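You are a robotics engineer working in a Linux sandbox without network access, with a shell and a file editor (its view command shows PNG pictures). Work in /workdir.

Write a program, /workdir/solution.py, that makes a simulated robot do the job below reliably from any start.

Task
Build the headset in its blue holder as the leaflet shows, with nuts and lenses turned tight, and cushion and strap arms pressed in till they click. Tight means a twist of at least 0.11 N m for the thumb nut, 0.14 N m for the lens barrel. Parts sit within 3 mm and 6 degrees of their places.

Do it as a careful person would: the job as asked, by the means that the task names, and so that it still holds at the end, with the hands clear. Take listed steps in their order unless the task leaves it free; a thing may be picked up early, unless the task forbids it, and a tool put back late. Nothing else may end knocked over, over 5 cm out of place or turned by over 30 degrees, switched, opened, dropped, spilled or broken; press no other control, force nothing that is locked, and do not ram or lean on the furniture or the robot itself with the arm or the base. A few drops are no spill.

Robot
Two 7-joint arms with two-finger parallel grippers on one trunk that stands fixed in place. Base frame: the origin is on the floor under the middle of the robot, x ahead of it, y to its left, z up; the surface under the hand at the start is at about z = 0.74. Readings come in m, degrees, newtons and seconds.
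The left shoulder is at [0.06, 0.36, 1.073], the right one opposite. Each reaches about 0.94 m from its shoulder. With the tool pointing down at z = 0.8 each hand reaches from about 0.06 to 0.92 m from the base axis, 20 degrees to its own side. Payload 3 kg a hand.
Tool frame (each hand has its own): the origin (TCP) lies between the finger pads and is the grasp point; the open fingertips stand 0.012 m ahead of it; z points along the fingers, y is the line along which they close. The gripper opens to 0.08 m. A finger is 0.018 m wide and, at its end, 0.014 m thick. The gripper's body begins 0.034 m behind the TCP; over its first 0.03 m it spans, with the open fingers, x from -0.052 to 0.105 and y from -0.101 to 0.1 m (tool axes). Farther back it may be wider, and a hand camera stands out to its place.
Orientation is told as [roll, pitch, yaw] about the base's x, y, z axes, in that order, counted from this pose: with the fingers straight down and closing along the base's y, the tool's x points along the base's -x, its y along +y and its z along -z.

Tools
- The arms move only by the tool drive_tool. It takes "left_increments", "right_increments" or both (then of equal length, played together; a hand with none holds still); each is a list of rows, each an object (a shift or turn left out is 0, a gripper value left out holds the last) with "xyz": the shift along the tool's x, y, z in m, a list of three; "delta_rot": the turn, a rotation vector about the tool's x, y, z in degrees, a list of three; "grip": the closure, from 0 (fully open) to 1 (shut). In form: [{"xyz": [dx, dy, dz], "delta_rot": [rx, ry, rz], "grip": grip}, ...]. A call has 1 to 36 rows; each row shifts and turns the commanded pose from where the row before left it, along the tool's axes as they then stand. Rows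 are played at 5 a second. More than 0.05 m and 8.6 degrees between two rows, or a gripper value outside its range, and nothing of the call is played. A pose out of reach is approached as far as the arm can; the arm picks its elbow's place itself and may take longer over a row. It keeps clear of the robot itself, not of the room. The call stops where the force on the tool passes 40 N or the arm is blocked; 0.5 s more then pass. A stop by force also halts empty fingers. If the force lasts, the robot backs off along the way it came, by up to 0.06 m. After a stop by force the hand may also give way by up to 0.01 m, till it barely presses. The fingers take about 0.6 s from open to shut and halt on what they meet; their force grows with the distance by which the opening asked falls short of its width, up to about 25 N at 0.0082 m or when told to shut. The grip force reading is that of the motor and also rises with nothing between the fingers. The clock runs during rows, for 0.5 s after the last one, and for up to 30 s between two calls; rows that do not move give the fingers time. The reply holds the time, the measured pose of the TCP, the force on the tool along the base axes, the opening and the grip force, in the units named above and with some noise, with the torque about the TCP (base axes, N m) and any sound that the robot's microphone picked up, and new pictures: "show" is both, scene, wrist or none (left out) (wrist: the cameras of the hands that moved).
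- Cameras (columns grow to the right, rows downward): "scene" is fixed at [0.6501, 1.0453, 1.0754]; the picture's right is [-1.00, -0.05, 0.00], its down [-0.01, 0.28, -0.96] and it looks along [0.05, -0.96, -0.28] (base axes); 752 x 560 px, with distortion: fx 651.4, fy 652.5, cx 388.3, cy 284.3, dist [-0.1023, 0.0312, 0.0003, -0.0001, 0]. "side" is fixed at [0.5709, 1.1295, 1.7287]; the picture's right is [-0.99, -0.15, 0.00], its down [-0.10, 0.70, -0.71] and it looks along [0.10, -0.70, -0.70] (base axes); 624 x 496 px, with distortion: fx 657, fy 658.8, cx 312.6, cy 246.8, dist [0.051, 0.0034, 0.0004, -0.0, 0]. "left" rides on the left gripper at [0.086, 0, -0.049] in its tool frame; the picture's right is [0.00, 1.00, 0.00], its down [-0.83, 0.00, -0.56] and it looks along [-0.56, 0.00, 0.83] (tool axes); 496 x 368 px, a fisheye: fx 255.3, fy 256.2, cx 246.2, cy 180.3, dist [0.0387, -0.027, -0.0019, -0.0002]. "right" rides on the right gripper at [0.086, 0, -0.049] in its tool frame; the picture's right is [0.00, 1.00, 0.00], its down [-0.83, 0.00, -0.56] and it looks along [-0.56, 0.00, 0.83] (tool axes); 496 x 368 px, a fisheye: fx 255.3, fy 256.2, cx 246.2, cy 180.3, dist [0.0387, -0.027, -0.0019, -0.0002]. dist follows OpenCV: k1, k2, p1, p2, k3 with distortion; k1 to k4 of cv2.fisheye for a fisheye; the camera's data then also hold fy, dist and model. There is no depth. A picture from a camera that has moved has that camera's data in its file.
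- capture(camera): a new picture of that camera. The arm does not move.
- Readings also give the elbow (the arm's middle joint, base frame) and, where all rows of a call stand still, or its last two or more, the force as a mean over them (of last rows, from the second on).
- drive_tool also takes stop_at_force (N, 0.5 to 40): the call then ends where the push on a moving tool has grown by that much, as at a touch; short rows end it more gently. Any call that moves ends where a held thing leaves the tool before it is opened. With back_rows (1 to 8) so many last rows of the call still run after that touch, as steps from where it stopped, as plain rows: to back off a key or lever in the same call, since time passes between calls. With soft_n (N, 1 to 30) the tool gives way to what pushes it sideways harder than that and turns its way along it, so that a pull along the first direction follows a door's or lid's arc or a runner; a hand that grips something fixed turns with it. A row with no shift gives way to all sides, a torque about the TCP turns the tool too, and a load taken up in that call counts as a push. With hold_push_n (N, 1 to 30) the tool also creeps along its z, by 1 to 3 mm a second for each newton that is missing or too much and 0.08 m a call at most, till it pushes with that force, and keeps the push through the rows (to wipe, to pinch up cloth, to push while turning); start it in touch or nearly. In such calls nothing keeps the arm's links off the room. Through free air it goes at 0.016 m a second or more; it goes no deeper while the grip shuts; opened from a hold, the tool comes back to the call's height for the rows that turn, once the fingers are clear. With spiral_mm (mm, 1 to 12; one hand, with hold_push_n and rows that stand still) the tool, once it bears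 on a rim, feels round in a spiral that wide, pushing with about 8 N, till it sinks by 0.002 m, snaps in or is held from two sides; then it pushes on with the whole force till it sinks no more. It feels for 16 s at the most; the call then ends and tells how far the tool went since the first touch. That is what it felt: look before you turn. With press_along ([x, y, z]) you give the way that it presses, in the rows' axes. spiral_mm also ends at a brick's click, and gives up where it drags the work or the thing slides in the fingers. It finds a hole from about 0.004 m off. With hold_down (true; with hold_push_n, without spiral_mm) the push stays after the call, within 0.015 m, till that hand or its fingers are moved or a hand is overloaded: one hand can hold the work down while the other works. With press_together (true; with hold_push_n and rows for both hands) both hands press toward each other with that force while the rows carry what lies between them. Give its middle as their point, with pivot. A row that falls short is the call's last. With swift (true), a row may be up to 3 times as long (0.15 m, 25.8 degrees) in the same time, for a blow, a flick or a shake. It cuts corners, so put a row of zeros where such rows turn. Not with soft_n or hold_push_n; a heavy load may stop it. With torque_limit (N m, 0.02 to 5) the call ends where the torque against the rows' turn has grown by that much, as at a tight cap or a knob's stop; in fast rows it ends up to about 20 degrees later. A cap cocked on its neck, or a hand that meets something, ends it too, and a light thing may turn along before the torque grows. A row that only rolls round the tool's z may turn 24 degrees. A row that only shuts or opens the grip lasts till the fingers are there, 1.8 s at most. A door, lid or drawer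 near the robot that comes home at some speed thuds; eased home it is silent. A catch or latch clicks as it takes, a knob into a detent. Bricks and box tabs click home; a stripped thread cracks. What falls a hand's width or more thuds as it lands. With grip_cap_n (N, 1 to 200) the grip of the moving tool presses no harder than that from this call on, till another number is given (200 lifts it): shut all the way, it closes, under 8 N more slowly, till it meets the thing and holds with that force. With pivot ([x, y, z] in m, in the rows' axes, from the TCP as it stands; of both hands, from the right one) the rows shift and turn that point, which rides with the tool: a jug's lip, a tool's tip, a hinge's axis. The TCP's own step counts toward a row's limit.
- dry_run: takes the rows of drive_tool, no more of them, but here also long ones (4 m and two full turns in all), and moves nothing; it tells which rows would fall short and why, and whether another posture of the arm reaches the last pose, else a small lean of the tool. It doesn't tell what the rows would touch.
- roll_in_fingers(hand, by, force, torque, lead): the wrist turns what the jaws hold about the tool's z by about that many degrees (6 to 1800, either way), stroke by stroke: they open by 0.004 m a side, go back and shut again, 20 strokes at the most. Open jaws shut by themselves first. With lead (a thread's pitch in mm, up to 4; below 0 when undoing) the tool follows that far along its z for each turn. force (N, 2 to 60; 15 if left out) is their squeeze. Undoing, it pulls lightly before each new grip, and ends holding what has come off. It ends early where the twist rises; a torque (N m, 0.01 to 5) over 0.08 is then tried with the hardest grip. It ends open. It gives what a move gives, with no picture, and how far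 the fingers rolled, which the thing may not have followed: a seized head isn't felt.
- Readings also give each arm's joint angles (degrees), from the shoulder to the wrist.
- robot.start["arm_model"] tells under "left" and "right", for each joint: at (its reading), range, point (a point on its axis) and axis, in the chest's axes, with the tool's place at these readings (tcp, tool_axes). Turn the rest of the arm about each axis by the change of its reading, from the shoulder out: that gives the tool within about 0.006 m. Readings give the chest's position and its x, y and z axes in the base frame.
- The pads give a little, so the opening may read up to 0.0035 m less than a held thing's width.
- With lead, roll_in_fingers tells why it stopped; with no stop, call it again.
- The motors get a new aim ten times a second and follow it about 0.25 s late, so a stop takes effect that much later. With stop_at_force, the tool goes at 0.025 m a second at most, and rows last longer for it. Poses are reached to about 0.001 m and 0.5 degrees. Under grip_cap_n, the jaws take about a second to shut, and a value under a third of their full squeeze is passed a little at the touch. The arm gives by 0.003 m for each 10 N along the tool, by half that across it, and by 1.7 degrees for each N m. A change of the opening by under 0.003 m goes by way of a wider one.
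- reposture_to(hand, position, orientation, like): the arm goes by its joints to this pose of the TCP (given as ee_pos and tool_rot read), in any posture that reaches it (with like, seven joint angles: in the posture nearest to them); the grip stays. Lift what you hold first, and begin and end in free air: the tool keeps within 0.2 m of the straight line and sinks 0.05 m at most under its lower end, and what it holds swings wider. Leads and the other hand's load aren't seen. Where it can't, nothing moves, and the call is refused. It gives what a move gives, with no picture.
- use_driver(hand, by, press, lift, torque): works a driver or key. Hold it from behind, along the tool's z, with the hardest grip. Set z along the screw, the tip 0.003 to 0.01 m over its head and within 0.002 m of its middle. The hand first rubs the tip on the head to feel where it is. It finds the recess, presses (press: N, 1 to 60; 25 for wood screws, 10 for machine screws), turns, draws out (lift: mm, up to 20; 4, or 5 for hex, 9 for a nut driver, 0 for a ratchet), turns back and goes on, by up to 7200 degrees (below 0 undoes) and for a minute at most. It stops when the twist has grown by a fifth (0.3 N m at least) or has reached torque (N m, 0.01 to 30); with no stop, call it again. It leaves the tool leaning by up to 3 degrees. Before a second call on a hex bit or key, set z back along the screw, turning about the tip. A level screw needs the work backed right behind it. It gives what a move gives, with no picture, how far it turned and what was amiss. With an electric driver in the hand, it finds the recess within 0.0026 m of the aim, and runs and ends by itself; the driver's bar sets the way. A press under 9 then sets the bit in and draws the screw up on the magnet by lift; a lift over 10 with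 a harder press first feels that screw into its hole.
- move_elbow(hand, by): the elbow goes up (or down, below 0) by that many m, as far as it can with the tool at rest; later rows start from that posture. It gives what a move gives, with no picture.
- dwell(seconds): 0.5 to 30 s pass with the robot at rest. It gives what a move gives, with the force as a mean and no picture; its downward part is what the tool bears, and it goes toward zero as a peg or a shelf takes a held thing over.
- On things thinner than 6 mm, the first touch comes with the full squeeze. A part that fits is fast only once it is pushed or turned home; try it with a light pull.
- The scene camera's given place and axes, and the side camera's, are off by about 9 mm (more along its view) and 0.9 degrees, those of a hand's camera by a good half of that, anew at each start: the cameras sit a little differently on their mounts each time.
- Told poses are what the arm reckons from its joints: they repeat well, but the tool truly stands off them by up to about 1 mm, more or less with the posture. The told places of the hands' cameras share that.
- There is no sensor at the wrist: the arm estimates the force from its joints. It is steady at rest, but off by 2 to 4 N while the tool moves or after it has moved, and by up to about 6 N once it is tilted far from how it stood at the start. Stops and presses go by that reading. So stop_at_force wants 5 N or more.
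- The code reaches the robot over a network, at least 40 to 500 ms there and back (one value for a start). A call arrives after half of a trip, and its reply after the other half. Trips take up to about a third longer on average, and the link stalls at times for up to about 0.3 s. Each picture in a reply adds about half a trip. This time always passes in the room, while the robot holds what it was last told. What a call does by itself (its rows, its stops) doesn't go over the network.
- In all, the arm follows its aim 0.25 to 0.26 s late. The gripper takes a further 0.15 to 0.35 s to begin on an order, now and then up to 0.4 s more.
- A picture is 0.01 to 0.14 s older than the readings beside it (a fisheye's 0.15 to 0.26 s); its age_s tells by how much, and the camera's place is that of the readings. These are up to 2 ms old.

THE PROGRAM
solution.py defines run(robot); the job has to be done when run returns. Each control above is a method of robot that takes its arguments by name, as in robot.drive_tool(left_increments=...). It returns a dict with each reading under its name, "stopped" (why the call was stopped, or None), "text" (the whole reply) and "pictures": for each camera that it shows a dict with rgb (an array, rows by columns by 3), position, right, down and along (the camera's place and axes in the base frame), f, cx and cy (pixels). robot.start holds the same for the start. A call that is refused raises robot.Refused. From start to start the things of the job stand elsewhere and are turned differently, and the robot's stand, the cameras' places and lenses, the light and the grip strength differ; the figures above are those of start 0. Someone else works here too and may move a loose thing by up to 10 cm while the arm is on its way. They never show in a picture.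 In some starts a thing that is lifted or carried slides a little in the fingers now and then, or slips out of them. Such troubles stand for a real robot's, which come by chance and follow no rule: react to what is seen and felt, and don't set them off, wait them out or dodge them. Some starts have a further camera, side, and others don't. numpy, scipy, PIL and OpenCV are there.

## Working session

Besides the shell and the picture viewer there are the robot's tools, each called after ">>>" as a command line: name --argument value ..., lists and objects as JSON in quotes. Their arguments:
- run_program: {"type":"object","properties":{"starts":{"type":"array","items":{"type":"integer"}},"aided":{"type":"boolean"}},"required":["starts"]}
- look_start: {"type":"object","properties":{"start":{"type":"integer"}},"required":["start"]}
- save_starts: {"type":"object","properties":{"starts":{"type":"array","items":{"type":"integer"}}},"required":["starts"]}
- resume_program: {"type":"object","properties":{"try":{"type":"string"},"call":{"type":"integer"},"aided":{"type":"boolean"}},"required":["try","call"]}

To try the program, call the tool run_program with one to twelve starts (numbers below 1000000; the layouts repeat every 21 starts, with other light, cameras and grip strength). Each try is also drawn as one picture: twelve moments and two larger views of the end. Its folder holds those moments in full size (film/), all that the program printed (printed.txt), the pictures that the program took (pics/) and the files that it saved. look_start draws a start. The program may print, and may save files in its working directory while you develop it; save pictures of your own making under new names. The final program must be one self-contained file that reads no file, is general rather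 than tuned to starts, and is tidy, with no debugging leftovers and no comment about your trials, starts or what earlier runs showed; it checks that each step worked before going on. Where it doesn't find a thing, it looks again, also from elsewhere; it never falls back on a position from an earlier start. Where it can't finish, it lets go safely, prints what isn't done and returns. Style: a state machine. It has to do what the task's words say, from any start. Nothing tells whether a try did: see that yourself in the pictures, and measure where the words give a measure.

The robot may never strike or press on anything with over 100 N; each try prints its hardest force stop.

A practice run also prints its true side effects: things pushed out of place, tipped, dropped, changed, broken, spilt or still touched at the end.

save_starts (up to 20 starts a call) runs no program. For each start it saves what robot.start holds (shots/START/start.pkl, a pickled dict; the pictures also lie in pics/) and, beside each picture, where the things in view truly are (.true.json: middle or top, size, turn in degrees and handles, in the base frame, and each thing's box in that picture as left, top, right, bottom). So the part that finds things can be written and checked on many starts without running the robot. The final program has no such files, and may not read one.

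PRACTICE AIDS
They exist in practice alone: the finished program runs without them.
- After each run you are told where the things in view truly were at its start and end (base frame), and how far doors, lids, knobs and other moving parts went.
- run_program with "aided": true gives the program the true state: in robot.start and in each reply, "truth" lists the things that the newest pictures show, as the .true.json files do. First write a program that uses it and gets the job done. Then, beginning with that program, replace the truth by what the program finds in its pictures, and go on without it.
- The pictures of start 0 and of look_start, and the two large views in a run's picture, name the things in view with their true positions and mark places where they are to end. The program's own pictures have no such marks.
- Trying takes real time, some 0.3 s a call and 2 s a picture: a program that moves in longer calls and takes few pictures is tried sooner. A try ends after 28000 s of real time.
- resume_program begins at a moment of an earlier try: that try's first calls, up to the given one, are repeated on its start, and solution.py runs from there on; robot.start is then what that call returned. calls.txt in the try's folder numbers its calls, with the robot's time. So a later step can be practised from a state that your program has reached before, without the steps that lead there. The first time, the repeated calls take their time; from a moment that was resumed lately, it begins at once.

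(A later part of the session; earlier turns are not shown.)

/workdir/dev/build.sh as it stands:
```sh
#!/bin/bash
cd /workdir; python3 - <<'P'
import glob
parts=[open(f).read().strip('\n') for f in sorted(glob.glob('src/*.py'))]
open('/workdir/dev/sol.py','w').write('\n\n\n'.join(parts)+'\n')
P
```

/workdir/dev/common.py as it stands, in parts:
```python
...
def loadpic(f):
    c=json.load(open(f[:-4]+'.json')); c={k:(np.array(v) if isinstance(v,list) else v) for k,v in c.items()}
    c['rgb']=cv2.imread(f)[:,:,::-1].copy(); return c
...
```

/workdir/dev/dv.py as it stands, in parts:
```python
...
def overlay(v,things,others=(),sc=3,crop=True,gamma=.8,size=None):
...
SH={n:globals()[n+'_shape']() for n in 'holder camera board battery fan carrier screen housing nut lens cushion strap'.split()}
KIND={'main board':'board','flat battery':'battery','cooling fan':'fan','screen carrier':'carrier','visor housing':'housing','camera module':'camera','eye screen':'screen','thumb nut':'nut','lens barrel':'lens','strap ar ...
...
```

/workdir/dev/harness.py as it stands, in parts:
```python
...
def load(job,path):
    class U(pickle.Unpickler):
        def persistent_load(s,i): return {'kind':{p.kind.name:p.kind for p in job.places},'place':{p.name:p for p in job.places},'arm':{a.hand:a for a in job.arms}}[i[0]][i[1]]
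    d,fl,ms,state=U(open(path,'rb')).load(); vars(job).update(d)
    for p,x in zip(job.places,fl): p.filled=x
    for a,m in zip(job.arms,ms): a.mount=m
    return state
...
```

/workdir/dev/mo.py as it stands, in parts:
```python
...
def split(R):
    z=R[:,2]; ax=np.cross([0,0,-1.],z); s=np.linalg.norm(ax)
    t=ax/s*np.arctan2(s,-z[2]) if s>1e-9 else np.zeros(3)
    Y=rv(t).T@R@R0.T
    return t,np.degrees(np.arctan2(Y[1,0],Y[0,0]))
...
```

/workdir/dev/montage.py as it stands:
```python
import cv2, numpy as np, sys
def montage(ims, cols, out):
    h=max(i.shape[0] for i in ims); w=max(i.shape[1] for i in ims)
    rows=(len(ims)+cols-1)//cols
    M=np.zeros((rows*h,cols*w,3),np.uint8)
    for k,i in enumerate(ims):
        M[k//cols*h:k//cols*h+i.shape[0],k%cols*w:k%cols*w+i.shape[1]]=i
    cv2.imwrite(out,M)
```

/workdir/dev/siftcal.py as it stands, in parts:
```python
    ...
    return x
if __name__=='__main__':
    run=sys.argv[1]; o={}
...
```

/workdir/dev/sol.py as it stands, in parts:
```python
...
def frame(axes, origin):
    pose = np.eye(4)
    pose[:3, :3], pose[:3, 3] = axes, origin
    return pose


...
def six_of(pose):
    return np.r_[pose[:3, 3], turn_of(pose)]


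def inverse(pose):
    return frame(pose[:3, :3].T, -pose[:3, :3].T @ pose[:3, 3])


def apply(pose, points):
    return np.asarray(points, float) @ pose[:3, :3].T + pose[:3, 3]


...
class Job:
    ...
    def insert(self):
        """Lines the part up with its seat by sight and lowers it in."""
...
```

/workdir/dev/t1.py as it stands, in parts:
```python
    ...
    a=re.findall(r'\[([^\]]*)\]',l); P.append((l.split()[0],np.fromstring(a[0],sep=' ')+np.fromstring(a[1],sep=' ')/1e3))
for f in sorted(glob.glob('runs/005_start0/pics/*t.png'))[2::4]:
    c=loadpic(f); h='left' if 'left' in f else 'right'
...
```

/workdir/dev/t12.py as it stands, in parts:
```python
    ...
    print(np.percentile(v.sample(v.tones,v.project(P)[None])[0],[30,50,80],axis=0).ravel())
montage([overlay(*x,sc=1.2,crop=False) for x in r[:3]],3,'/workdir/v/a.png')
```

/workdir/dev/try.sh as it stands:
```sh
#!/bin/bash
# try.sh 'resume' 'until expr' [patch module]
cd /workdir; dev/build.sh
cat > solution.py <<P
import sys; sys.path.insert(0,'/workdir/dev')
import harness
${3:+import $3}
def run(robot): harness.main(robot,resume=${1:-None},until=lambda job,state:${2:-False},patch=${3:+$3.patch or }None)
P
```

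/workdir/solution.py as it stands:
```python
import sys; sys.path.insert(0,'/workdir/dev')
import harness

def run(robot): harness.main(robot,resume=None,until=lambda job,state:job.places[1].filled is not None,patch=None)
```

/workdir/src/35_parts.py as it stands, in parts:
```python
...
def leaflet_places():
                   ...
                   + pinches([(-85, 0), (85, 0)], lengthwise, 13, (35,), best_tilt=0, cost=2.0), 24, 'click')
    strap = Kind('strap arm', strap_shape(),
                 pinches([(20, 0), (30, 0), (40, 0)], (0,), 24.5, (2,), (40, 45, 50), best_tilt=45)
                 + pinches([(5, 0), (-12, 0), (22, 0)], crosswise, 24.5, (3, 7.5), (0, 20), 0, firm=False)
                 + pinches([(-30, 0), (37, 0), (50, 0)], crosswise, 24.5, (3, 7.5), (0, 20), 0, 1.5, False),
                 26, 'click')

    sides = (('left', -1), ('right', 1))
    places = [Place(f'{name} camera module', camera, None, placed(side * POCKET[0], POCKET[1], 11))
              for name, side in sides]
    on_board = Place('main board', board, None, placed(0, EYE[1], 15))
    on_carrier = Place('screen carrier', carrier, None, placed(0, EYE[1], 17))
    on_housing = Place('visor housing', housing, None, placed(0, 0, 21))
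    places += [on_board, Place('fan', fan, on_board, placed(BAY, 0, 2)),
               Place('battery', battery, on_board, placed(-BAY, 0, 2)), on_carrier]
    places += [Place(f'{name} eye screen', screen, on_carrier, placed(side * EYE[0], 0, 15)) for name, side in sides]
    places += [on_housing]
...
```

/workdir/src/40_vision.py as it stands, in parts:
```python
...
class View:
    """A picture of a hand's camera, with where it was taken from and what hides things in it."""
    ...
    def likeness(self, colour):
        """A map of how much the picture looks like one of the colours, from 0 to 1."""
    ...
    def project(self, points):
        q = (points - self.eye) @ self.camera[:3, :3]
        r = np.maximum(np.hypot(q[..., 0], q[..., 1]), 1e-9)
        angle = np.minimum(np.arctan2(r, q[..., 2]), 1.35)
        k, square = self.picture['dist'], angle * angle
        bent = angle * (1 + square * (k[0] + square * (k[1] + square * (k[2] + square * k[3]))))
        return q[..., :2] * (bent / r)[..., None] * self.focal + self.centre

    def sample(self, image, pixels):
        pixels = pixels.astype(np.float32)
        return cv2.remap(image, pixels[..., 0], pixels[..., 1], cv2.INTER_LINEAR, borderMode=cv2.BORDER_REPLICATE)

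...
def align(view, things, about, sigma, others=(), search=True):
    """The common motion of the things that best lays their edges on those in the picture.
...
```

```bash
cd /workdir && ls runs runs/007_start16 v | head -150; cut -c1-260 runs/007_start16/log.txt | tail -60
```

```text
runs:
003_start2
004_start0
005_start0
006_start0
007_start16

runs/007_start16:
calls.txt
ck
film
film.png
fits.pkl
log.txt
pics
printed.txt
solution.py

v:
a.png
b.png
c.png
  #42 100s L 25r  [579.7 -145.2 771.6] part-goal [0.08 -0.19 16.89 -0.02 -0.10 0.28] w24.3 F [1.0 0.1 1.4] T [0.02 0.10 0.06] q4 78 q7 -146 
  #43 102s L 7r {'stop_at_force': 8.0} [579.4 -145.0 755.0] part-goal [-0.20 -0.44 0.29 -0.02 -0.10 -0.22] w24.3 F [0.6 0.5 1.9] T [-0.12 0.10 0.12] q4 77 q7 -146 
  #44 103s L 2r  [579.5 -145.1 753.8] [0.2 0.2 149.8] w29.3 F [1.1 0.0 1.6] T [-0.05 0.14 0.07] q4 77 q7 -146 
  #45 104s L 4r  [580.0 -145.9 799.3] [0.2 0.2 149.8] w29.3 F [1.3 -0.1 0.1] T [-0.23 0.00 0.08] q4 79 q7 -146 
CHOOSE @45
APPROACH @45 left camera module <- camera module left tilt 30 final cost 1.2 open 30 [588.6 317.8 3.3]
  #46 113s L 36r  [586.6 193.1 830.9] [-21.7 3.4 11.6] w29.3 F [-1.4 -1.0 2.5] T [-0.01 -0.14 0.09] q4 129 q7 -3 
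  #47 117s L 17r  [590.0 319.1 812.6] [-0.3 29.9 92.9] w29.3 F [-0.8 0.0 2.2] T [-0.04 -0.13 0.04] q4 127 q7 50 
     fit p48 camera module sup 0.80 n66 [1.48 -1.34 -0.04 0.00 0.00 2.30]
PICK @48
  #49 119s L 3r  [588.9 318.1 788.1] [0.3 30.0 95.5] w29.3 F [-1.3 -1.9 3.4] T [0.21 -0.14 0.20] q4 127 q7 49 
  #50 120s L 2r  [590.4 318.2 788.1] [-0.1 29.9 95.6] w29.3 F [-1.0 -0.8 1.8] T [0.09 -0.22 0.08] q4 127 q7 49 
  #51 121s L 2r  [590.3 318.1 788.0] [-0.1 29.9 95.6] w29.3 F [-1.0 -0.6 1.9] T [0.10 -0.20 0.15] q4 127 q7 49 
  #52 122s L 2r  [590.4 318.1 788.0] [-0.1 29.9 95.6] w29.3 F [-0.8 -0.3 2.0] T [0.02 -0.13 0.20] q4 127 q7 49 
  #53 124s L 7r {'stop_at_force': 8.0} [589.2 317.3 765.6] [0.5 30.0 95.9] w29.3 F [-0.8 -1.4 1.9] T [-0.11 0.15 0.32] q4 126 q7 48 
  #54 125s L 2r  [589.2 317.3 765.6] [0.5 30.0 95.4] w15.2 F [-0.4 -1.0 1.6] T [-0.14 0.17 0.25] q4 125 q7 48 
     fit p55 camera module sup 0.61 n50 [-0.81 0.15 0.00 -0.00 -0.00 -1.05]
CARRY @55
  #56 133s L 36r  [692.5 228.1 806.0] part-goal [-16.75 -29.97 34.43 -10.41 -38.36 61.78] w15.2 F [2.4 0.2 2.0] T [-0.21 0.49 0.08] q4 120 q7 -82 
  #57 137s L 15r  [726.8 197.6 792.8] part-goal [-0.93 0.46 16.20 0.11 -0.26 0.22] w15.2 F [1.8 -0.1 2.1] T [-0.34 0.45 0.24] q4 107 q7 -114 
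INSERT @57
     fit p58 holder sup 0.76 n495 [-0.56 -0.51 -0.62 0.02 -0.02 -0.22]
     fit p58 camera module sup 0.69 n48 [-0.07 0.23 0.03 0.07 0.04 -0.02]
  #59 138s L 2r  [726.3 197.0 790.6] part-goal [0.26 -0.01 14.68 -0.09 0.15 0.37] w15.2 F [1.8 0.6 0.6] T [-0.42 0.33 0.16] q4 107 q7 -114 
  #60 139s L 2r  [726.4 197.6 789.4] part-goal [-0.33 0.09 13.48 -0.09 0.15 -0.03] w15.2 F [2.2 -0.2 1.9] T [-0.34 0.21 0.15] q4 107 q7 -114 
  #61 140s L 2r  [726.7 197.7 790.4] part-goal [-0.21 0.48 14.48 0.12 -0.37 -0.04] w15.2 F [2.0 0.2 1.0] T [-0.29 0.22 0.15] q4 107 q7 -114 
  #62 143s L 9r {'stop_at_force': 8.0} [726.2 197.7 778.0] part-goal [-0.48 0.10 2.08 0.41 0.24 -0.08] w15.2 F [0.8 0.4 1.5] T [-0.39 0.02 0.13] q4 106 q7 -112 stopped in row 9 (left hand): the force on the tool changed by as much as was asked; the commanded p
  #63 144s L 2r  [726.2 197.7 777.9] [0.2 30.5 -180.0] w21.3 F [0.8 0.4 0.7] T [-0.36 0.12 0.15] q4 106 q7 -112 
INSPECT @63
  #64 146s L 4r  [726.7 198.0 817.4] [0.2 30.5 -180.0] w21.3 F [2.2 0.4 1.3] T [-0.35 0.35 0.05] q4 109 q7 -116 
     fit p65 holder sup 0.71 n503 [-0.50 0.42 0.61 0.01 -0.01 0.02]
     fit p65 camera module sup 0.80 n74 [-0.08 0.23 0.10 -0.03 -0.01 -0.02]
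CHOOSE @65
APPROACH @65 right camera module <- camera module left tilt 30 final cost 1.2 open 30 [562.7 267.5 92.1]
  #66 148s L 3r  [726.5 197.7 821.4] [0.2 30.5 -180.0] w21.3 F [1.7 -1.1 0.7] T [-0.16 0.18 0.07] q4 109 q7 -116 
  #67 150s L 10r  [561.2 267.2 810.7] [-0.1 30.1 -178.0] w30.2 F [2.7 -0.3 0.0] T [-0.14 0.28 0.17] q4 143 q7 -108 
     fit p68 camera module sup 0.78 n65 [-0.56 -2.35 -0.04 -0.00 -0.00 3.92]
PICK @68
  #69 152s L 3r  [563.4 267.5 787.0] [0.4 30.1 -173.8] w30.2 F [2.2 -2.1 1.0] T [-0.04 0.24 0.38] q4 142 q7 -105 
  #70 153s L 2r  [563.9 266.3 788.0] [-0.1 30.0 -174.1] w30.2 F [1.3 -0.8 0.8] T [-0.22 0.19 0.15] q4 142 q7 -105 
  #71 154s L 2r  [563.8 266.3 787.9] [-0.1 30.0 -174.1] w30.2 F [1.5 -0.5 0.9] T [-0.27 0.29 0.12] q4 142 q7 -105 
  #72 155s L 2r  [563.3 267.6 788.1] [-0.1 30.0 -174.1] w30.2 F [1.3 -0.2 0.5] T [-0.25 0.08 0.07] q4 142 q7 -106 
  #73 157s L 7r {'stop_at_force': 8.0} [563.7 266.8 766.0] [-0.1 30.0 -174.1] w30.2 F [2.2 0.3 -0.1] T [-0.20 0.23 0.14] q4 140 q7 -105 
  #74 158s L 2r  [563.7 266.8 766.1] [-0.1 30.0 -174.1] w15.0 F [2.2 -0.2 0.1] T [-0.15 0.16 0.14] q4 140 q7 -105 
     fit p75 camera module sup 0.72 n50 [0.00 0.15 0.00 -0.00 0.00 -0.93]
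CARRY @75
  #76 162s L 14r  [726.0 104.3 793.3] part-goal [-0.44 1.24 16.20 0.08 -0.31 0.51] w15.0 F [2.3 0.7 2.1] T [-0.36 0.31 0.24] q4 102 q7 -113 
INSERT @76
     fit p77 holder sup 0.68 n565 [0.21 0.51 -0.40 0.01 0.00 0.05]
     fit p77 camera module sup 0.71 n51 [0.03 -0.00 0.02 -0.03 0.01 -0.02]
  #78 163s L 2r  [725.1 103.2 791.3] part-goal [0.19 -0.23 14.62 -0.00 0.20 -0.06] w15.0 F [2.5 -0.1 0.8] T [-0.32 0.28 0.10] q4 102 q7 -113 
  #79 164s L 2r  [724.9 103.5 790.5] part-goal [-0.11 -0.43 13.82 -0.00 0.20 -0.06] w15.0 F [2.4 0.6 0.2] T [-0.34 -0.05 0.19] q4 102 q7 -113 
  #80 165s L 2r  [726.1 103.7 790.5] part-goal [-0.09 0.81 13.82 0.10 -0.32 -0.06] w15.0 F [1.5 -0.2 0.2] T [-0.25 0.28 0.24] q4 101 q7 -113 
  #81 168s L 9r {'stop_at_force': 8.0} [725.9 104.0 778.2] part-goal [-0.59 0.55 1.52 -0.00 0.11 -0.11] w15.0 F [2.0 0.3 6.5] T [-0.09 0.53 0.25] q4 100 q7 -112 
  #82 169s L 2r  [725.7 103.9 778.2] [-0.2 29.9 -179.9] w21.1 F [1.8 -0.8 0.9] T [-0.06 0.22 0.23] q4 100 q7 -112 
INSPECT @82
  #83 171s L 4r  [725.5 103.8 815.5] [-0.3 29.9 -179.9] w21.1 F [1.2 0.2 0.7] T [-0.17 0.16 -0.01] q4 103 q7 -115 
     fit p84 holder sup 0.71 n572 [-0.15 0.11 0.08 0.01 -0.00 0.03]
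     fit p84 camera module sup 0.73 n81 [0.31 0.04 0.19 -0.02 0.02 -0.00]
CHOOSE @84
```

View /workdir/start0/pics/000_side.png

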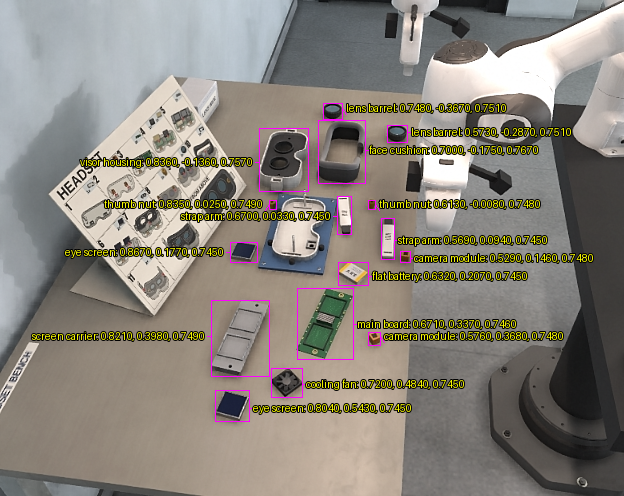

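```bash
cd /workdir && sed -i 's/placed(side \* POCKET\[0\], POCKET\[1\], 11))/placed(side * POCKET[0], POCKET[1], 12))/' src/35_parts.py && dev/try.sh "('007_start16',84)" "job.places[8].filled is not None" && cat solution.py
```

```text
import sys; sys.path.insert(0,'/workdir/dev')
import harness

def run(robot): harness.main(robot,resume=('007_start16',84),until=lambda job,state:job.places[8].filled is not None,patch=None)
```

>>> resume_program --try "007_start16" --call 84

```text
start 16: the program ran to its end; ended at 499 s after 152 calls; force stops 0; side effects: none; picture: runs/008_start16/film.png
truly, at the start (base frame, m): main board middle [0.741, 0.399, 0.746], turned -90.0 degrees; flat battery middle [0.873, 0.508, 0.745], turned 179.0 degrees; cooling fan middle [0.606, 0.397, 0.745], turned -67.0 degrees; screen carrier middle [0.941, 0.415, 0.749], turned 180.0 degrees; visor housing middle [0.823, -0.232, 0.757], turned -88.0 degrees; camera module middle [0.564, 0.267, 0.748], turned 96.0 degrees; eye screen middle [0.804, 0.59, 0.745], turned -135.0 degrees; camera module middle [0.59, 0.318, 0.748], turned 97.0 degrees; eye screen middle [0.654, 0.495, 0.745], turned 69.0 degrees; thumb nut middle [0.581, -0.076, 0.748], turned 164.0 degrees; lens barrel middle [0.591, 0.03, 0.751], turned 37.0 degrees; strap arm middle [0.584, 0.148, 0.745], turned 97.0 degrees; thumb nut middle [0.66, 0.025, 0.748], turned 146.0 degrees; lens barrel middle [0.584, -0.227, 0.751], turned 78.0 degrees; strap arm middle [0.658, 0.113, 0.745], turned -91.0 degrees; face cushion middle [0.699, -0.16, 0.767], turned -94.0 degrees
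truly, at the end (base frame, m): main board middle [0.765, 0.15, 0.762], turned -90.0 degrees; flat battery middle [0.873, 0.508, 0.745], turned 179.0 degrees; cooling fan middle [0.765, 0.111, 0.763], turned -180.0 degrees; screen carrier middle [0.941, 0.415, 0.749], turned 180.0 degrees; visor housing middle [0.823, -0.232, 0.757], turned -88.0 degrees; camera module middle [0.726, 0.104, 0.76], turned 91.0 degrees; eye screen middle [0.804, 0.59, 0.745], turned -135.0 degrees; camera module middle [0.726, 0.198, 0.76], turned 179.0 degrees; eye screen middle [0.654, 0.495, 0.745], turned 69.0 degrees; thumb nut middle [0.581, -0.076, 0.748], turned 164.0 degrees; lens barrel middle [0.591, 0.03, 0.751], turned 37.0 degrees; strap arm middle [0.584, 0.148, 0.745], turned 97.0 degrees; thumb nut middle [0.66, 0.025, 0.748], turned 146.0 degrees; lens barrel middle [0.584, -0.227, 0.751], turned 78.0 degrees; strap arm middle [0.569, -0.139, 0.745], turned 150.0 degrees; face cushion middle [0.699, -0.16, 0.767], turned -94.0 degrees
STUCK the battery would not go in
done ['fan'] calls 236 real 179
```

```bash
cd /workdir && cut -c1-220 runs/008_start16/log.txt | head -90
```

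```text
resumed ('007_start16', 84) choose
CHOOSE @84
APPROACH @84 main board <- main board left tilt 10 final cost 0.5 open 30 [739.4 397.4 -90.7]
  #85 173s L 4r  [725.0 103.9 834.5] [-0.2 29.9 -179.9] w21.1 F [0.1 -0.7 2.1] T [-0.03 0.20 0.10] q4 104 q7 -116 
  #86 181s L 35r  [739.7 396.6 803.9] [-0.1 10.0 -0.7] w30.0 F [0.8 -0.9 0.4] T [-0.05 0.14 0.09] q4 84 q7 -10 
     fit p87 main board sup 0.74 n415 [-0.93 1.97 -0.35 0.01 0.00 0.06]
PICK @87
  #88 182s L 3r  [741.8 398.7 781.1] [-0.1 10.0 -0.7] w30.0 F [-0.1 0.5 2.0] T [-0.20 -0.02 0.17] q4 82 q7 -10 
  #89 183s L 2r  [741.9 398.6 781.3] [-0.1 10.0 -0.7] w30.0 F [0.0 0.0 1.8] T [-0.17 0.17 0.17] q4 82 q7 -10 
  #90 184s L 2r  [742.1 397.6 781.3] [0.4 10.1 -0.2] w30.0 F [1.6 0.4 0.9] T [-0.28 0.10 0.08] q4 82 q7 -10 
  #91 185s L 2r  [742.1 398.0 781.4] [-0.1 10.0 -0.7] w30.0 F [1.7 0.2 1.3] T [-0.17 0.25 0.04] q4 82 q7 -10 
  #92 187s L 7r {'stop_at_force': 8.0} [742.5 398.6 760.2] [-0.1 10.0 -0.8] w30.0 F [-0.1 -0.5 3.4] T [-0.18 -0.29 0.18] q4 81 q7 -11 
  #93 189s L 2r  [742.6 398.7 760.4] [0.0 9.9 -0.7] w15.2 F [0.2 0.3 3.5] T [-0.21 -0.09 0.18] q4 81 q7 -11 
     fit p94 main board sup 0.65 n303 [-0.18 0.65 -0.20 -0.03 -0.01 -0.12]
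CARRY @94
  #95 193s L 17r  [766.4 150.3 826.0] part-goal [0.32 -0.85 50.73 -0.17 -0.07 -0.24] w14.8 F [0.9 -0.2 1.2] T [-0.16 0.10 0.00] q4 62 q7 10 
INSERT @95
     fit p96 holder sup 0.66 n432 [0.07 -0.53 0.08 -0.00 -0.01 0.03]
     fit p96 main board sup 0.37 n305 [0.70 -0.42 -0.25 -0.15 -1.49 0.25]
  #97 194s L 2r  [767.1 150.6 824.6] part-goal [0.73 0.12 48.98 0.28 -0.27 0.05] w14.8 F [0.6 -1.7 0.9] T [-0.04 -0.04 0.03] q4 62 q7 11 
  #98 195s L 2r  [767.0 150.7 824.4] part-goal [0.56 -0.24 48.79 -0.42 -0.07 0.12] w14.8 F [0.1 -3.7 0.0] T [-0.25 -0.04 -0.05] q4 61 q7 11 
  #99 196s L 2r  [767.8 151.3 825.9] part-goal [-0.05 0.77 50.28 0.18 -0.07 0.12] w14.8 F [0.3 -3.7 0.1] T [-0.04 0.05 -0.15] q4 62 q7 11 
  #100 198s L 27r {'stop_at_force': 8.0} [767.6 149.9 818.9] part-goal [1.35 0.55 43.28 0.08 -0.07 0.22] w15.0 F [0.1 -2.8 -0.6] T [-0.27 0.06 0.05] q4 61 q7 11 stopped in row 7 (left hand): the force on the tool changed
  #101 200s L 2r  [767.5 152.1 818.6] [1.9 9.7 -0.3] w21.1 F [-0.6 1.4 0.2] T [-0.29 -0.10 0.09] q4 61 q7 11 
INSPECT @101
  #102 201s L 4r  [767.6 151.9 858.2] [1.9 9.7 -0.3] w21.1 F [0.6 -1.8 -1.1] T [0.01 0.18 -0.11] q4 62 q7 12 
     fit p103 holder sup 0.70 n632 [0.19 0.38 -0.04 -0.00 -0.02 0.11]
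     fit p103 main board sup 0.68 n408 [0.31 0.10 0.35 0.05 -0.05 0.18]
CHOOSE @103
APPROACH @103 fan <- fan left tilt 10 final cost 1.5 open 54 [604.7 396.4 22.9]
  #104 206s L 14r  [595.3 392.7 802.2] [0.0 9.9 22.7] w54.0 F [0.1 0.0 0.3] T [-0.25 0.09 0.07] q4 122 q7 6 
     fit p105 fan sup 0.06 n92 [0.14 -0.02 0.01 0.00 -0.00 0.08]
  #106 207s L 4r  [595.1 392.8 823.0] [0.0 9.9 22.7] w54.0 F [-0.7 -0.1 2.4] T [-0.20 -0.13 0.15] q4 122 q7 7 
  #107 209s L 5r  [590.4 390.6 915.4] [-0.2 15.2 22.9] w80.0 F [1.2 -0.1 0.4] T [-0.09 0.01 0.09] q4 119 q7 10 
CHOOSE @108
APPROACH @108 fan <- fan left tilt 10 final cost 1.5 open 54 [556.0 435.7 19.4]
  #109 212s L 9r  [546.7 433.0 803.6] [0.2 9.7 19.4] w54.0 F [-0.5 -0.5 1.5] T [-0.20 -0.18 0.11] q4 131 q7 -2 
     fit p110 fan sup 0.65 n92 [0.24 0.54 -0.09 -0.00 0.01 -0.18]
PICK @110
  #111 214s L 3r  [546.4 432.7 780.0] [-0.3 10.2 19.3] w54.0 F [0.7 0.0 1.1] T [-0.20 0.00 0.17] q4 130 q7 -3 
  #112 214s L 2r  [546.4 432.5 780.0] [0.3 10.2 18.9] w54.0 F [0.9 -0.3 0.8] T [-0.01 0.13 0.16] q4 130 q7 -3 
  #113 216s L 2r  [545.8 433.1 779.8] [-0.3 9.7 19.3] w54.0 F [1.4 1.1 1.7] T [-0.30 0.15 0.09] q4 130 q7 -4 
  #114 216s L 2r  [546.1 432.1 779.8] [0.1 10.0 19.0] w54.0 F [1.0 -0.7 2.5] T [-0.07 0.17 -0.13] q4 130 q7 -3 
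  #115 219s L 7r {'stop_at_force': 8.0} [546.0 433.1 757.8] [0.1 10.0 19.0] w54.0 F [-0.2 -1.0 -0.1] T [-0.09 -0.19 0.11] q4 129 q7 -4 
  #116 220s L 2r  [545.9 433.0 757.8] [0.1 10.0 19.4] w39.1 F [0.9 -0.6 0.1] T [-0.12 -0.01 -0.06] q4 129 q7 -4 
     fit p117 fan sup 0.47 n67 [-0.62 0.15 -0.05 0.00 0.01 -0.38]
CARRY @117
  #118 226s L 25r  [766.1 120.9 786.3] part-goal [0.25 -0.17 11.75 0.26 -0.23 0.01] w39.0 F [-0.4 0.7 0.4] T [-0.40 -0.02 -0.02] q4 68 q7 -63 
INSERT @118
     fit p119 holder sup 0.64 n648 [0.34 -0.05 0.39 0.00 0.02 0.06]
     fit p119 fan sup 0.35 n66 [-0.05 -0.14 -0.03 -0.04 0.10 -0.02]
  #120 228s L 2r  [766.6 120.4 783.9] part-goal [0.20 0.00 8.87 -0.37 0.24 -0.07] w39.0 F [-0.9 0.5 0.4] T [-0.39 0.05 0.01] q4 67 q7 -63 
  #121 229s L 2r  [766.4 120.5 783.7] part-goal [0.22 -0.02 8.74 0.22 -0.15 -0.07] w39.0 F [-0.5 0.0 0.0] T [-0.23 -0.02 -0.06] q4 68 q7 -63 
  #122 230s L 2r  [766.4 120.5 783.8] part-goal [0.22 -0.02 8.84 0.22 -0.15 -0.07] w39.0 F [-0.3 -0.3 -0.1] T [-0.19 0.03 0.01] q4 68 q7 -63 
  #123 232s L 7r {'stop_at_force': 8.0} [767.0 121.1 776.2] part-goal [-0.48 0.42 1.19 -0.27 0.14 -0.09] w39.0 F [0.4 -1.0 4.2] T [-0.21 0.22 0.15] q4 66 q7 -63 
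  #124 233s L 2r  [767.5 121.1 775.8] [0.0 9.9 -89.9] w44.8 F [3.1 -0.2 3.6] T [-0.26 0.23 0.11] q4 66 q7 -63 
INSPECT @124
  #125 234s L 4r  [766.7 121.1 814.1] [-0.1 10.0 -89.9] w44.8 F [2.9 0.5 -0.1] T [-0.34 0.27 -0.07] q4 68 q7 -63 
     fit p126 holder sup 0.63 n827 [-0.01 -0.95 0.01 0.01 -0.01 -0.05]
     fit p126 fan sup 0.30 n77 [0.11 0.64 0.03 -0.02 0.00 -0.03]
CHOOSE @126
APPROACH @126 battery <- battery left tilt 20 final cost 2.9 open 50 [873.4 506.9 178.1]
  #127 236s L 3r  [766.4 120.9 823.1] [-0.1 10.0 -89.9] w44.8 F [1.2 0.1 0.4] T [-0.39 0.16 0.09] q4 69 q7 -63 
  #128 237s L 3r  [766.3 120.9 824.7] [-0.1 10.0 -89.9] w44.8 F [0.4 -0.5 -0.7] T [-0.34 -0.07 0.04] q4 69 q7 -63 
  #129 242s L 21r  [860.8 508.1 804.7] [-0.3 20.0 178.1] w50.0 F [1.3 -0.3 -0.4] T [-0.17 0.24 0.00] q4 69 q7 -183 
     fit p130 battery sup 0.75 n101 [-0.10 -1.20 -0.01 -0.00 0.01 0.04]
CHOOSE @130
SEARCH @130
  #131 244s L 4r  [860.5 507.7 824.3] [-0.3 20.0 178.1] w50.0 F [1.3 -0.5 0.1] T [-0.07 0.18 0.07] q4 70 q7 -183 
  #132 251s L 31r  [611.6 460.1 954.4] [-0.3 15.0 0.1] w80.0 F [-0.6 -0.6 0.2] T [-0.21 0.07 0.11] q4 110 q7 -10 
  #134 253s L 8r  [757.0 400.4 938.4] [0.3 0.2 -0.1] w80.0 F [1.8 -0.4 1.2] T [-0.34 0.20 0.11] q4 89 q7 -6 
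  #136 256s L 12r  [571.7 169.6 954.7] [-0.1 14.7 0.2] w80.0 F [-0.6 -0.1 1.6] T [-0.18 -0.12 0.04] q4 114 q7 16 
CHOOSE @137
APPROACH @137 battery <- battery left tilt 20 final cost 2.9 open 50 [872.0 505.2 -1.9]
  #138 264s L 34r  [860.6 504.7 802.3] [0.0 20.0 177.9] w50.0 F [1.1 0.5 0.7] T [-0.42 0.31 0.15] q4 69 q7 -182 
     fit p139 battery sup 0.68 n101 [1.50 3.22 -0.12 -0.00 -0.01 -0.01]
CHOOSE @139
SEARCH @139
  #140 266s L 4r  [860.1 504.3 821.9] [0.0 20.0 177.9] w50.0 F [1.0 0.9 0.5] T [-0.39 0.20 0.24] q4 70 q7 -182 
  #141 273s L 31r  [612.8 460.8 955.1] [-0.2 15.2 -0.1] w80.0 F [-0.1 -0.3 0.7] T [-0.09 0.11 -0.12] q4 110 q7 -10 
  #143 275s L 8r  [756.9 399.8 938.7] [0.1 -0.1 0.0] w80.0 F [1.4 -0.5 -0.8] T [-0.11 0.14 0.03] q4 90 q7 -5 
  #145 278s L 12r  [572.1 169.8 954.7] [0.2 15.1 0.2] w80.0 F [0.6 -0.1 0.3] T [-0.13 0.12 0.03] q4 114 q7 17 
CHOOSE @146
APPROACH @146 battery <- battery left tilt 20 final cost 2.9 open 50 [872.3 505.1 -2.3]
  #147 286s L 35r  [860.2 504.5 803.6] [0.5 19.9 178.1] w50.0 F [1.7 -0.7 1.4] T [-0.34 0.15 0.25] q4 69 q7 -183 
     fit p148 battery sup 0.71 n101 [0.80 3.31 -0.07 -0.00 -0.01 0.32]
CHOOSE @148
SEARCH @148
  #149 288s L 4r  [860.0 504.2 822.7] [0.5 19.9 178.1] w50.0 F [1.3 -0.7 0.2] T [-0.25 0.14 0.00] q4 70 q7 -182 
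  #150 295s L 31r  [611.0 460.4 953.5] [0.3 14.7 -0.1] w80.0 F [0.7 -1.9 -0.4] T [0.07 0.08 -0.10] q4 111 q7 -10 
```

```bash
cd /workdir && cat dev/dv.py dev/common.py dev/show.py; ls runs/008_start16/pics | head -8; cat runs/008_start16/pics/$(ls runs/008_start16/pics | grep json | head -1)
```

```text
import sys; sys.path.insert(0,'/workdir/dev')
import common, pickle, glob, json
from montage import montage
from sol import *
np.set_printoptions(suppress=True,linewidth=200,precision=2)
NOM=frame(np.stack([[0,1,0],unit(np.array([-.8267,0,-.5626])),unit(np.array([-.5626,0,.8267]))],1),[86,0,-49])
def told(c):
    u,_,vt=np.linalg.svd(np.stack([c['right'],c['down'],c['along']],1)); return frame(u@vt,np.array(c['position'])*1e3)
def mkview(c,mount=None,width=80): return View(c,told(c)@inverse(NOM),NOM if mount is None else mount,width)
def views(run,ns):
    cal=pickle.load(open(f'/workdir/runs/{run}/cal.pkl','rb')); o=[]
    for n in ns:
        f=glob.glob(f'/workdir/runs/{run}/pics/{n:03d}_*t.png')[0]; x=cal['left' if 'left' in f else 'right']
        o.append(mkview(common.loadpic(f),NOM@motion(np.r_[x[:3]*1e3,np.degrees(x[3:])]))); o[-1].name=f[-13:-4]
    return o
def overlay(v,things,others=(),sc=3,crop=True,gamma=.8,size=None):
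    e=v.edges(things,others); px=v.project(e[:,:3]) if len(e) else np.zeros((0,2))
    im=cv2.resize((255*(v.rgb[:,:,::-1]/255.)**gamma).astype(np.uint8),None,fx=sc,fy=sc,interpolation=cv2.INTER_CUBIC)
    if len(e):
        a,c,s=v.profiles(e,4); o,s=nearest_peaks(c,s)
        for p,oo,ss in zip(px,o,s):
            q=np.round(((p+.5)*sc-.5)*4).astype(int); cv2.circle(im,tuple(q.tolist()),4,(0,255,0) if abs(oo)<.8 and ss>.4 else (0,0,255),-1,cv2.LINE_AA,2)
        if crop:
            lo=np.maximum((px.min(0)-14)*sc,0).astype(int); hi=((px.max(0)+14)*sc).astype(int); im=im[lo[1]:hi[1],lo[0]:hi[0]]
    if size:
        k=min(size[0]/im.shape[1],size[1]/im.shape[0]); im=cv2.resize(im,None,fx=k,fy=k,interpolation=cv2.INTER_AREA)
    return im
SH={n:globals()[n+'_shape']() for n in 'holder camera board battery fan carrier screen housing nut lens cushion strap'.split()}
KIND={'main board':'board','flat battery':'battery','cooling fan':'fan','screen carrier':'carrier','visor housing':'housing','camera module':'camera','eye screen':'screen','thumb nut':'nut','lens barrel':'lens','strap arm':'strap','face cushion':'cushion'}
def truth(s): return [(KIND[t['name']],placed(t['centre'][0]*1e3,t['centre'][1]*1e3,740,t['yaw'])) for t in common.things(s)]
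import json,pickle,glob,cv2
import numpy as np
def things(s):
    seen={}
    for f in sorted(glob.glob(f'/workdir/shots/{s}/pics/*.true.json')):
        for t in json.load(open(f))['things']: seen[(t['name'],tuple(t['centre']))]=t
    return list(seen.values())
def start(s): return pickle.load(open(f'/workdir/shots/{s}/start.pkl','rb'))
def loadpic(f):
    c=json.load(open(f[:-4]+'.json')); c={k:(np.array(v) if isinstance(v,list) else v) for k,v in c.items()}
    c['rgb']=cv2.imread(f)[:,:,::-1].copy(); return c
def project(c,P):
    P=np.asarray(P,float); R=np.stack([c['right'],c['down'],c['along']]); q=(P-c['position'])@R.T
    d=c['dist']
    if c['model']=='fisheye':
        r=np.hypot(q[...,0],q[...,1]); th=np.arctan2(r,q[...,2]); t2=th*th
        s=th*(1+t2*(d[0]+t2*(d[1]+t2*(d[2]+t2*d[3]))))/np.maximum(r,1e-12)
        x,y=q[...,0]*s,q[...,1]*s
    else:
        x,y=q[...,0]/q[...,2],q[...,1]/q[...,2]; r2=x*x+y*y; k=1+r2*(d[0]+r2*d[1]); x,y=x*k,y*k
    return np.stack([c['f']*x+c['cx'],c['fy']*y+c['cy']],-1)
def ortho(c,x0,x1,y0,y1,z,res):
    xs=np.arange(x1,x0,-res); ys=np.arange(y1,y0,-res)
    X,Y=np.meshgrid(xs,ys,indexing='ij'); uv=project(c,np.stack([X,Y,np.full_like(X,z)],-1)).astype(np.float32)
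    return cv2.remap(c['rgb'],uv[...,0],uv[...,1],cv2.INTER_CUBIC),X,Y
from scipy.spatial.transform import Rotation as Rot
def rays(c,uv):
    x=(uv[...,0]-c['cx'])/c['f']; y=(uv[...,1]-c['cy'])/c['fy']; td=np.hypot(x,y); th=td.copy(); d=c['dist']
    for _ in range(8):
        t2=th*th; th=td/(1+t2*(d[0]+t2*(d[1]+t2*(d[2]+t2*d[3]))))
    s=np.sin(th)/np.maximum(td,1e-12)
    return np.stack([x*s,y*s,np.cos(th)],-1)
def corrected(c,x):
    R=np.stack([c['right'],c['down'],c['along']],1); u,_,vt=np.linalg.svd(R); R=u@vt
    R2=R@Rot.from_rotvec(x[3:6]).as_matrix()
    return dict(c,position=c['position']+R@x[:3],right=R2[:,0],down=R2[:,1],along=R2[:,2])
def Rc(c): return np.stack([c['right'],c['down'],c['along']],1)
import sys,cv2,numpy as np
sys.path.insert(0,'/workdir/dev')
from montage import montage
# usage: show.py out cols scale files...
out,cols,sc=sys.argv[1],int(sys.argv[2]),float(sys.argv[3])
ims=[]
for f in sys.argv[4:]:
    crop=None
    if '@' in f: f,c=f.split('@'); crop=list(map(int,c.split(',')))
    im=cv2.imread(f)
    if crop: im=im[crop[1]:crop[3],crop[0]:crop[2]]
    im=cv2.resize(im,None,fx=sc,fy=sc,interpolation=cv2.INTER_CUBIC if sc>1 else cv2.INTER_AREA)
    cv2.putText(im,f.split('/')[-1][:-4],(3,12),0,0.45,(0,0,255),1)
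    ims.append(im)
montage(ims,cols,out)
104_left.json
104_left.png
108_left.json
108_left.png
115_left.json
115_left.png
118_left.json
118_left.png
{"position": [0.7753, 0.1037, 0.9003], "right": [0.0028, -1.0, -0.0021], "down": [-0.9973, -0.003, 0.0735], "along": [-0.0735, 0.0019, -0.9973], "f": 255.3, "cx": 246.2, "cy": 180.3, "fy": 256.2, "dist": [0.0387, -0.027, -0.0019, -0.0002], "model": "fisheye", "age_s": 0.188}
```

```bash
cd /workdir && ls runs/008_start16/pics | grep png | tr '\n' ' '; head -5 runs/008_start16/calls.txt | cut -c1-200; grep -n capture runs/008_start16/calls.txt | cut -c1-100 | sed -n 18,40p
```

```text
104_left.png 108_left.png 115_left.png 118_left.png 125_left.png 128_left.png 131_left.png 133_left.png 141_left.png 143_left.png 151_left.png 156_left.png 159_left.png 161_left.png 164_left.png 166_left.png 170_left.png 172_left.png 174_left.png 176_left.png 180_left.png 182_left.png 184_left.png 187_left.png 190_left.png 192_left.png 194_left.png 197_left.png 200_left.png 202_left.png 204_left.png 207_left.png 210_left.png 212_left.png 214_left.png 217_left.png 220_left.png 222_left.png 224_left.png 227_left.png 230_left.png 232_left.png 234_left.png 237_left.png 240_left.png 242_left.png 244_left.png 246_left.png 250_left.png 252_left.png 254_left.png 256_left.png 260_left.png 262_left.png 264_left.png 266_left.png 270_left.png 272_left.png 274_left.png 1 3.2 s drive_tool
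2 6.6 s drive_tool
3 6.7 s capture
4 9.0 s drive_tool
5 9.1 s capture
48:48 117.5 s capture
55:55 125.3 s capture
58:58 137.0 s capture
65:65 145.8 s capture
68:68 150.4 s capture
75:75 158.4 s capture
77:77 162.1 s capture
84:84 171.0 s capture
87:87 180.8 s capture
94:94 188.9 s capture
96:96 193.2 s capture
103:103 201.3 s capture
105:105 205.6 s capture
108:108 208.9 s capture
110:110 212.2 s capture
117:117 220.6 s capture
119:119 226.4 s capture
126:126 234.6 s capture
130:130 242.3 s capture
133:133 250.8 s capture
135:135 253.2 s capture
137:137 256.4 s capture
139:139 264.3 s capture
```

```bash
cd /workdir && cat > dev/fv.py <<'E'
"""fv.py RUN cols n[,n..] : overlays of the logged fits for capture call numbers"""
import sys; sys.path.insert(0,'/workdir/dev')
from dv import *
import re
NAMES=dict(KIND,**{'fan':'fan','battery':'battery','holder':'holder'})
def run_dir(r): return glob.glob('/workdir/runs/%03d_*'%int(r))[0]
def pic_files(r):
    d=run_dir(r); fs=sorted(glob.glob(d+'/pics/*t.png'),key=lambda f:int(f.split('/')[-1].split('_')[0]))
    caps=[int(l.split()[0]) for l in open(d+'/calls.txt') if 'capture' in l]
    return dict(zip(caps[::-1],fs[::-1]))
def fits(r): return pickle.load(open(run_dir(r)+'/fits.pkl','rb'))
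def th(l): return [(SH[NAMES[n]],p) for n,p in l if n in NAMES]
def getview(r,n):
    for m,tool,mount,width,things,others in fits(r):
        if m==n: return View(common.loadpic(pic_files(r)[n]),tool,mount,width)
if __name__=='__main__':
    r=sys.argv[1]; cols=int(sys.argv[2]); pf=pic_files(r); F=fits(r); ims=[]
    W=1500//cols
    for a in sys.argv[3:]:
        raw=a.endswith('r'); n=int(a.rstrip('r'))
        if raw:
            im=cv2.imread(pf[n]); im=cv2.resize(im,None,fx=W/496,fy=W/496,interpolation=cv2.INTER_CUBIC); cv2.putText(im,a,(3,14),0,.5,(0,0,255),1); ims.append(im); continue
        for m,tool,mount,width,things,others in F:
            if m==n:
                im=overlay(View(common.loadpic(pf[n]),tool,mount,width),th(things),th(others),size=(W,W*3//4)); cv2.putText(im,'%d %s'%(n,things[0][0]),(3,14),0,.5,(0,255,255),1); ims.append(im)
    montage(ims,cols,'/workdir/v/a.png')
E
python3 dev/fv.py 8 3 94 96 119 130r
```

```text
(no output)
```

View /workdir/v/a.png

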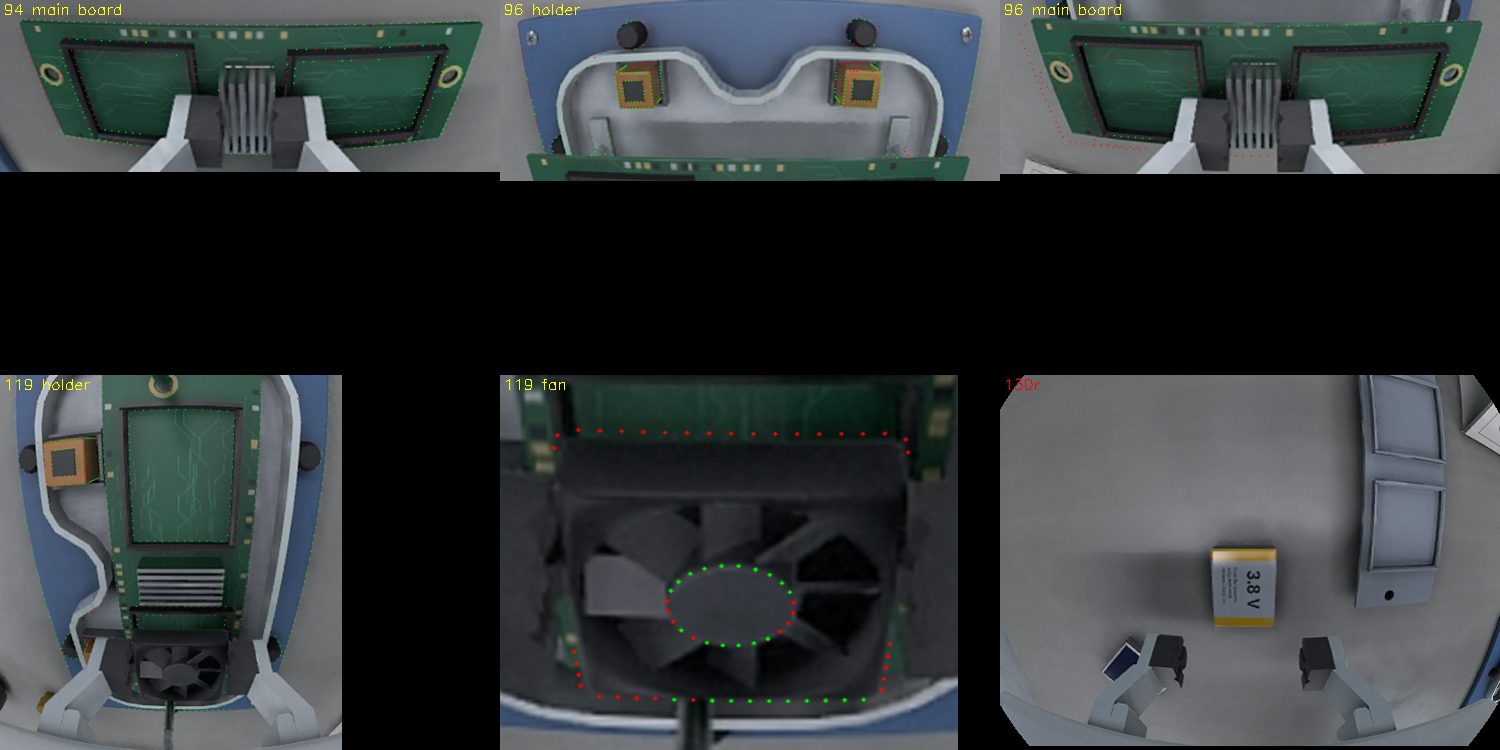

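```bash
cd /workdir && cat > dev/t15.py <<'E'
from fv import *
F=fits(8)
v94=getview(8,94); v96=getview(8,96)
p94=[t for m,_,_,_,t,_ in F if m==94][0][0][1]
held=inverse(v94.tool)@p94; print('held',six_of(held))
pose=v96.tool@held; about=frame(pose[:3,:3],v96.tool[:3,3])
for s in [(.4,.4,.2,.4,.4,.3),(1,1,1,2,2,2),(2,2,2,4,4,4),(1,1,1,3,3,1)]:
    fit=align(v96,[(SH['board'],pose)],about,s); print(s,fit.support,six_of(inverse(about)@fit.change@about))
    p2=fit.change@pose;fit=align(v96,[(SH['board'],p2)],about,s); print('   ',fit.support,six_of(inverse(about)@fit.change@p2@inverse(pose)@about))
v=getview(8,130); p=[t for m,_,_,_,t,_ in F if m==130][0][0][1]
v.likeness('white')
for c,pts in SH['battery'].swatches.items(): print(c,v.sample(v.tones,v.project(apply(p,pts))[None])[0])
E
cd dev; python3 t15.py; cd ..; python3 dev/show.py v/a.png 2 3 runs/008_start16/pics/108_left.png@130,170,370,368 runs/008_start16/pics/115_left.png@130,170,370,368
```

```text
held [  -3.02   -0.23   20.38 -122.13  122.22  -10.66]
(0.4, 0.4, 0.2, 0.4, 0.4, 0.3) 0.3614168474724321 [ 0.75 -0.4  -0.25 -0.15 -1.55  0.24]
    0.38012069305019874 [ 0.76 -0.45 -0.3  -0.18 -1.66  0.22]
(1, 1, 1, 2, 2, 2) 0.7301888620351473 [-0.09  0.13 -3.92  0.73 -0.14 -0.31]
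    0.7368580167913009 [-0.12  0.16 -3.99  0.74 -0.17 -0.33]
(2, 2, 2, 4, 4, 4) 0.7341920953677783 [-0.13  0.16 -3.98  0.73 -0.17 -0.34]
    0.7373222106064912 [-0.12  0.16 -3.99  0.75 -0.17 -0.33]
(1, 1, 1, 3, 3, 1) 0.7355838493577719 [-0.06  0.12 -3.92  0.72 -0.12 -0.29]
    0.7330273200070349 [-0.11  0.17 -3.99  0.74 -0.16 -0.33]
brass [[ 0.51  0.1  -0.13]
 [ 0.22  0.15 -0.35]
 [ 0.13  0.17 -0.45]
 [ 0.1   0.17 -0.48]
 [-0.52  0.23 -1.23]
 [-0.7   0.24 -1.68]
 [-0.66  0.24 -1.63]
 [-0.48  0.23 -1.15]]
white [[ 0.05 -0.05  0.08]
 [-0.02 -0.05  0.09]
 [ 0.01 -0.05  0.08]
 [-0.06 -0.06  0.08]
 [-0.06 -0.06  0.08]
 [-0.03 -0.05  0.09]]
```

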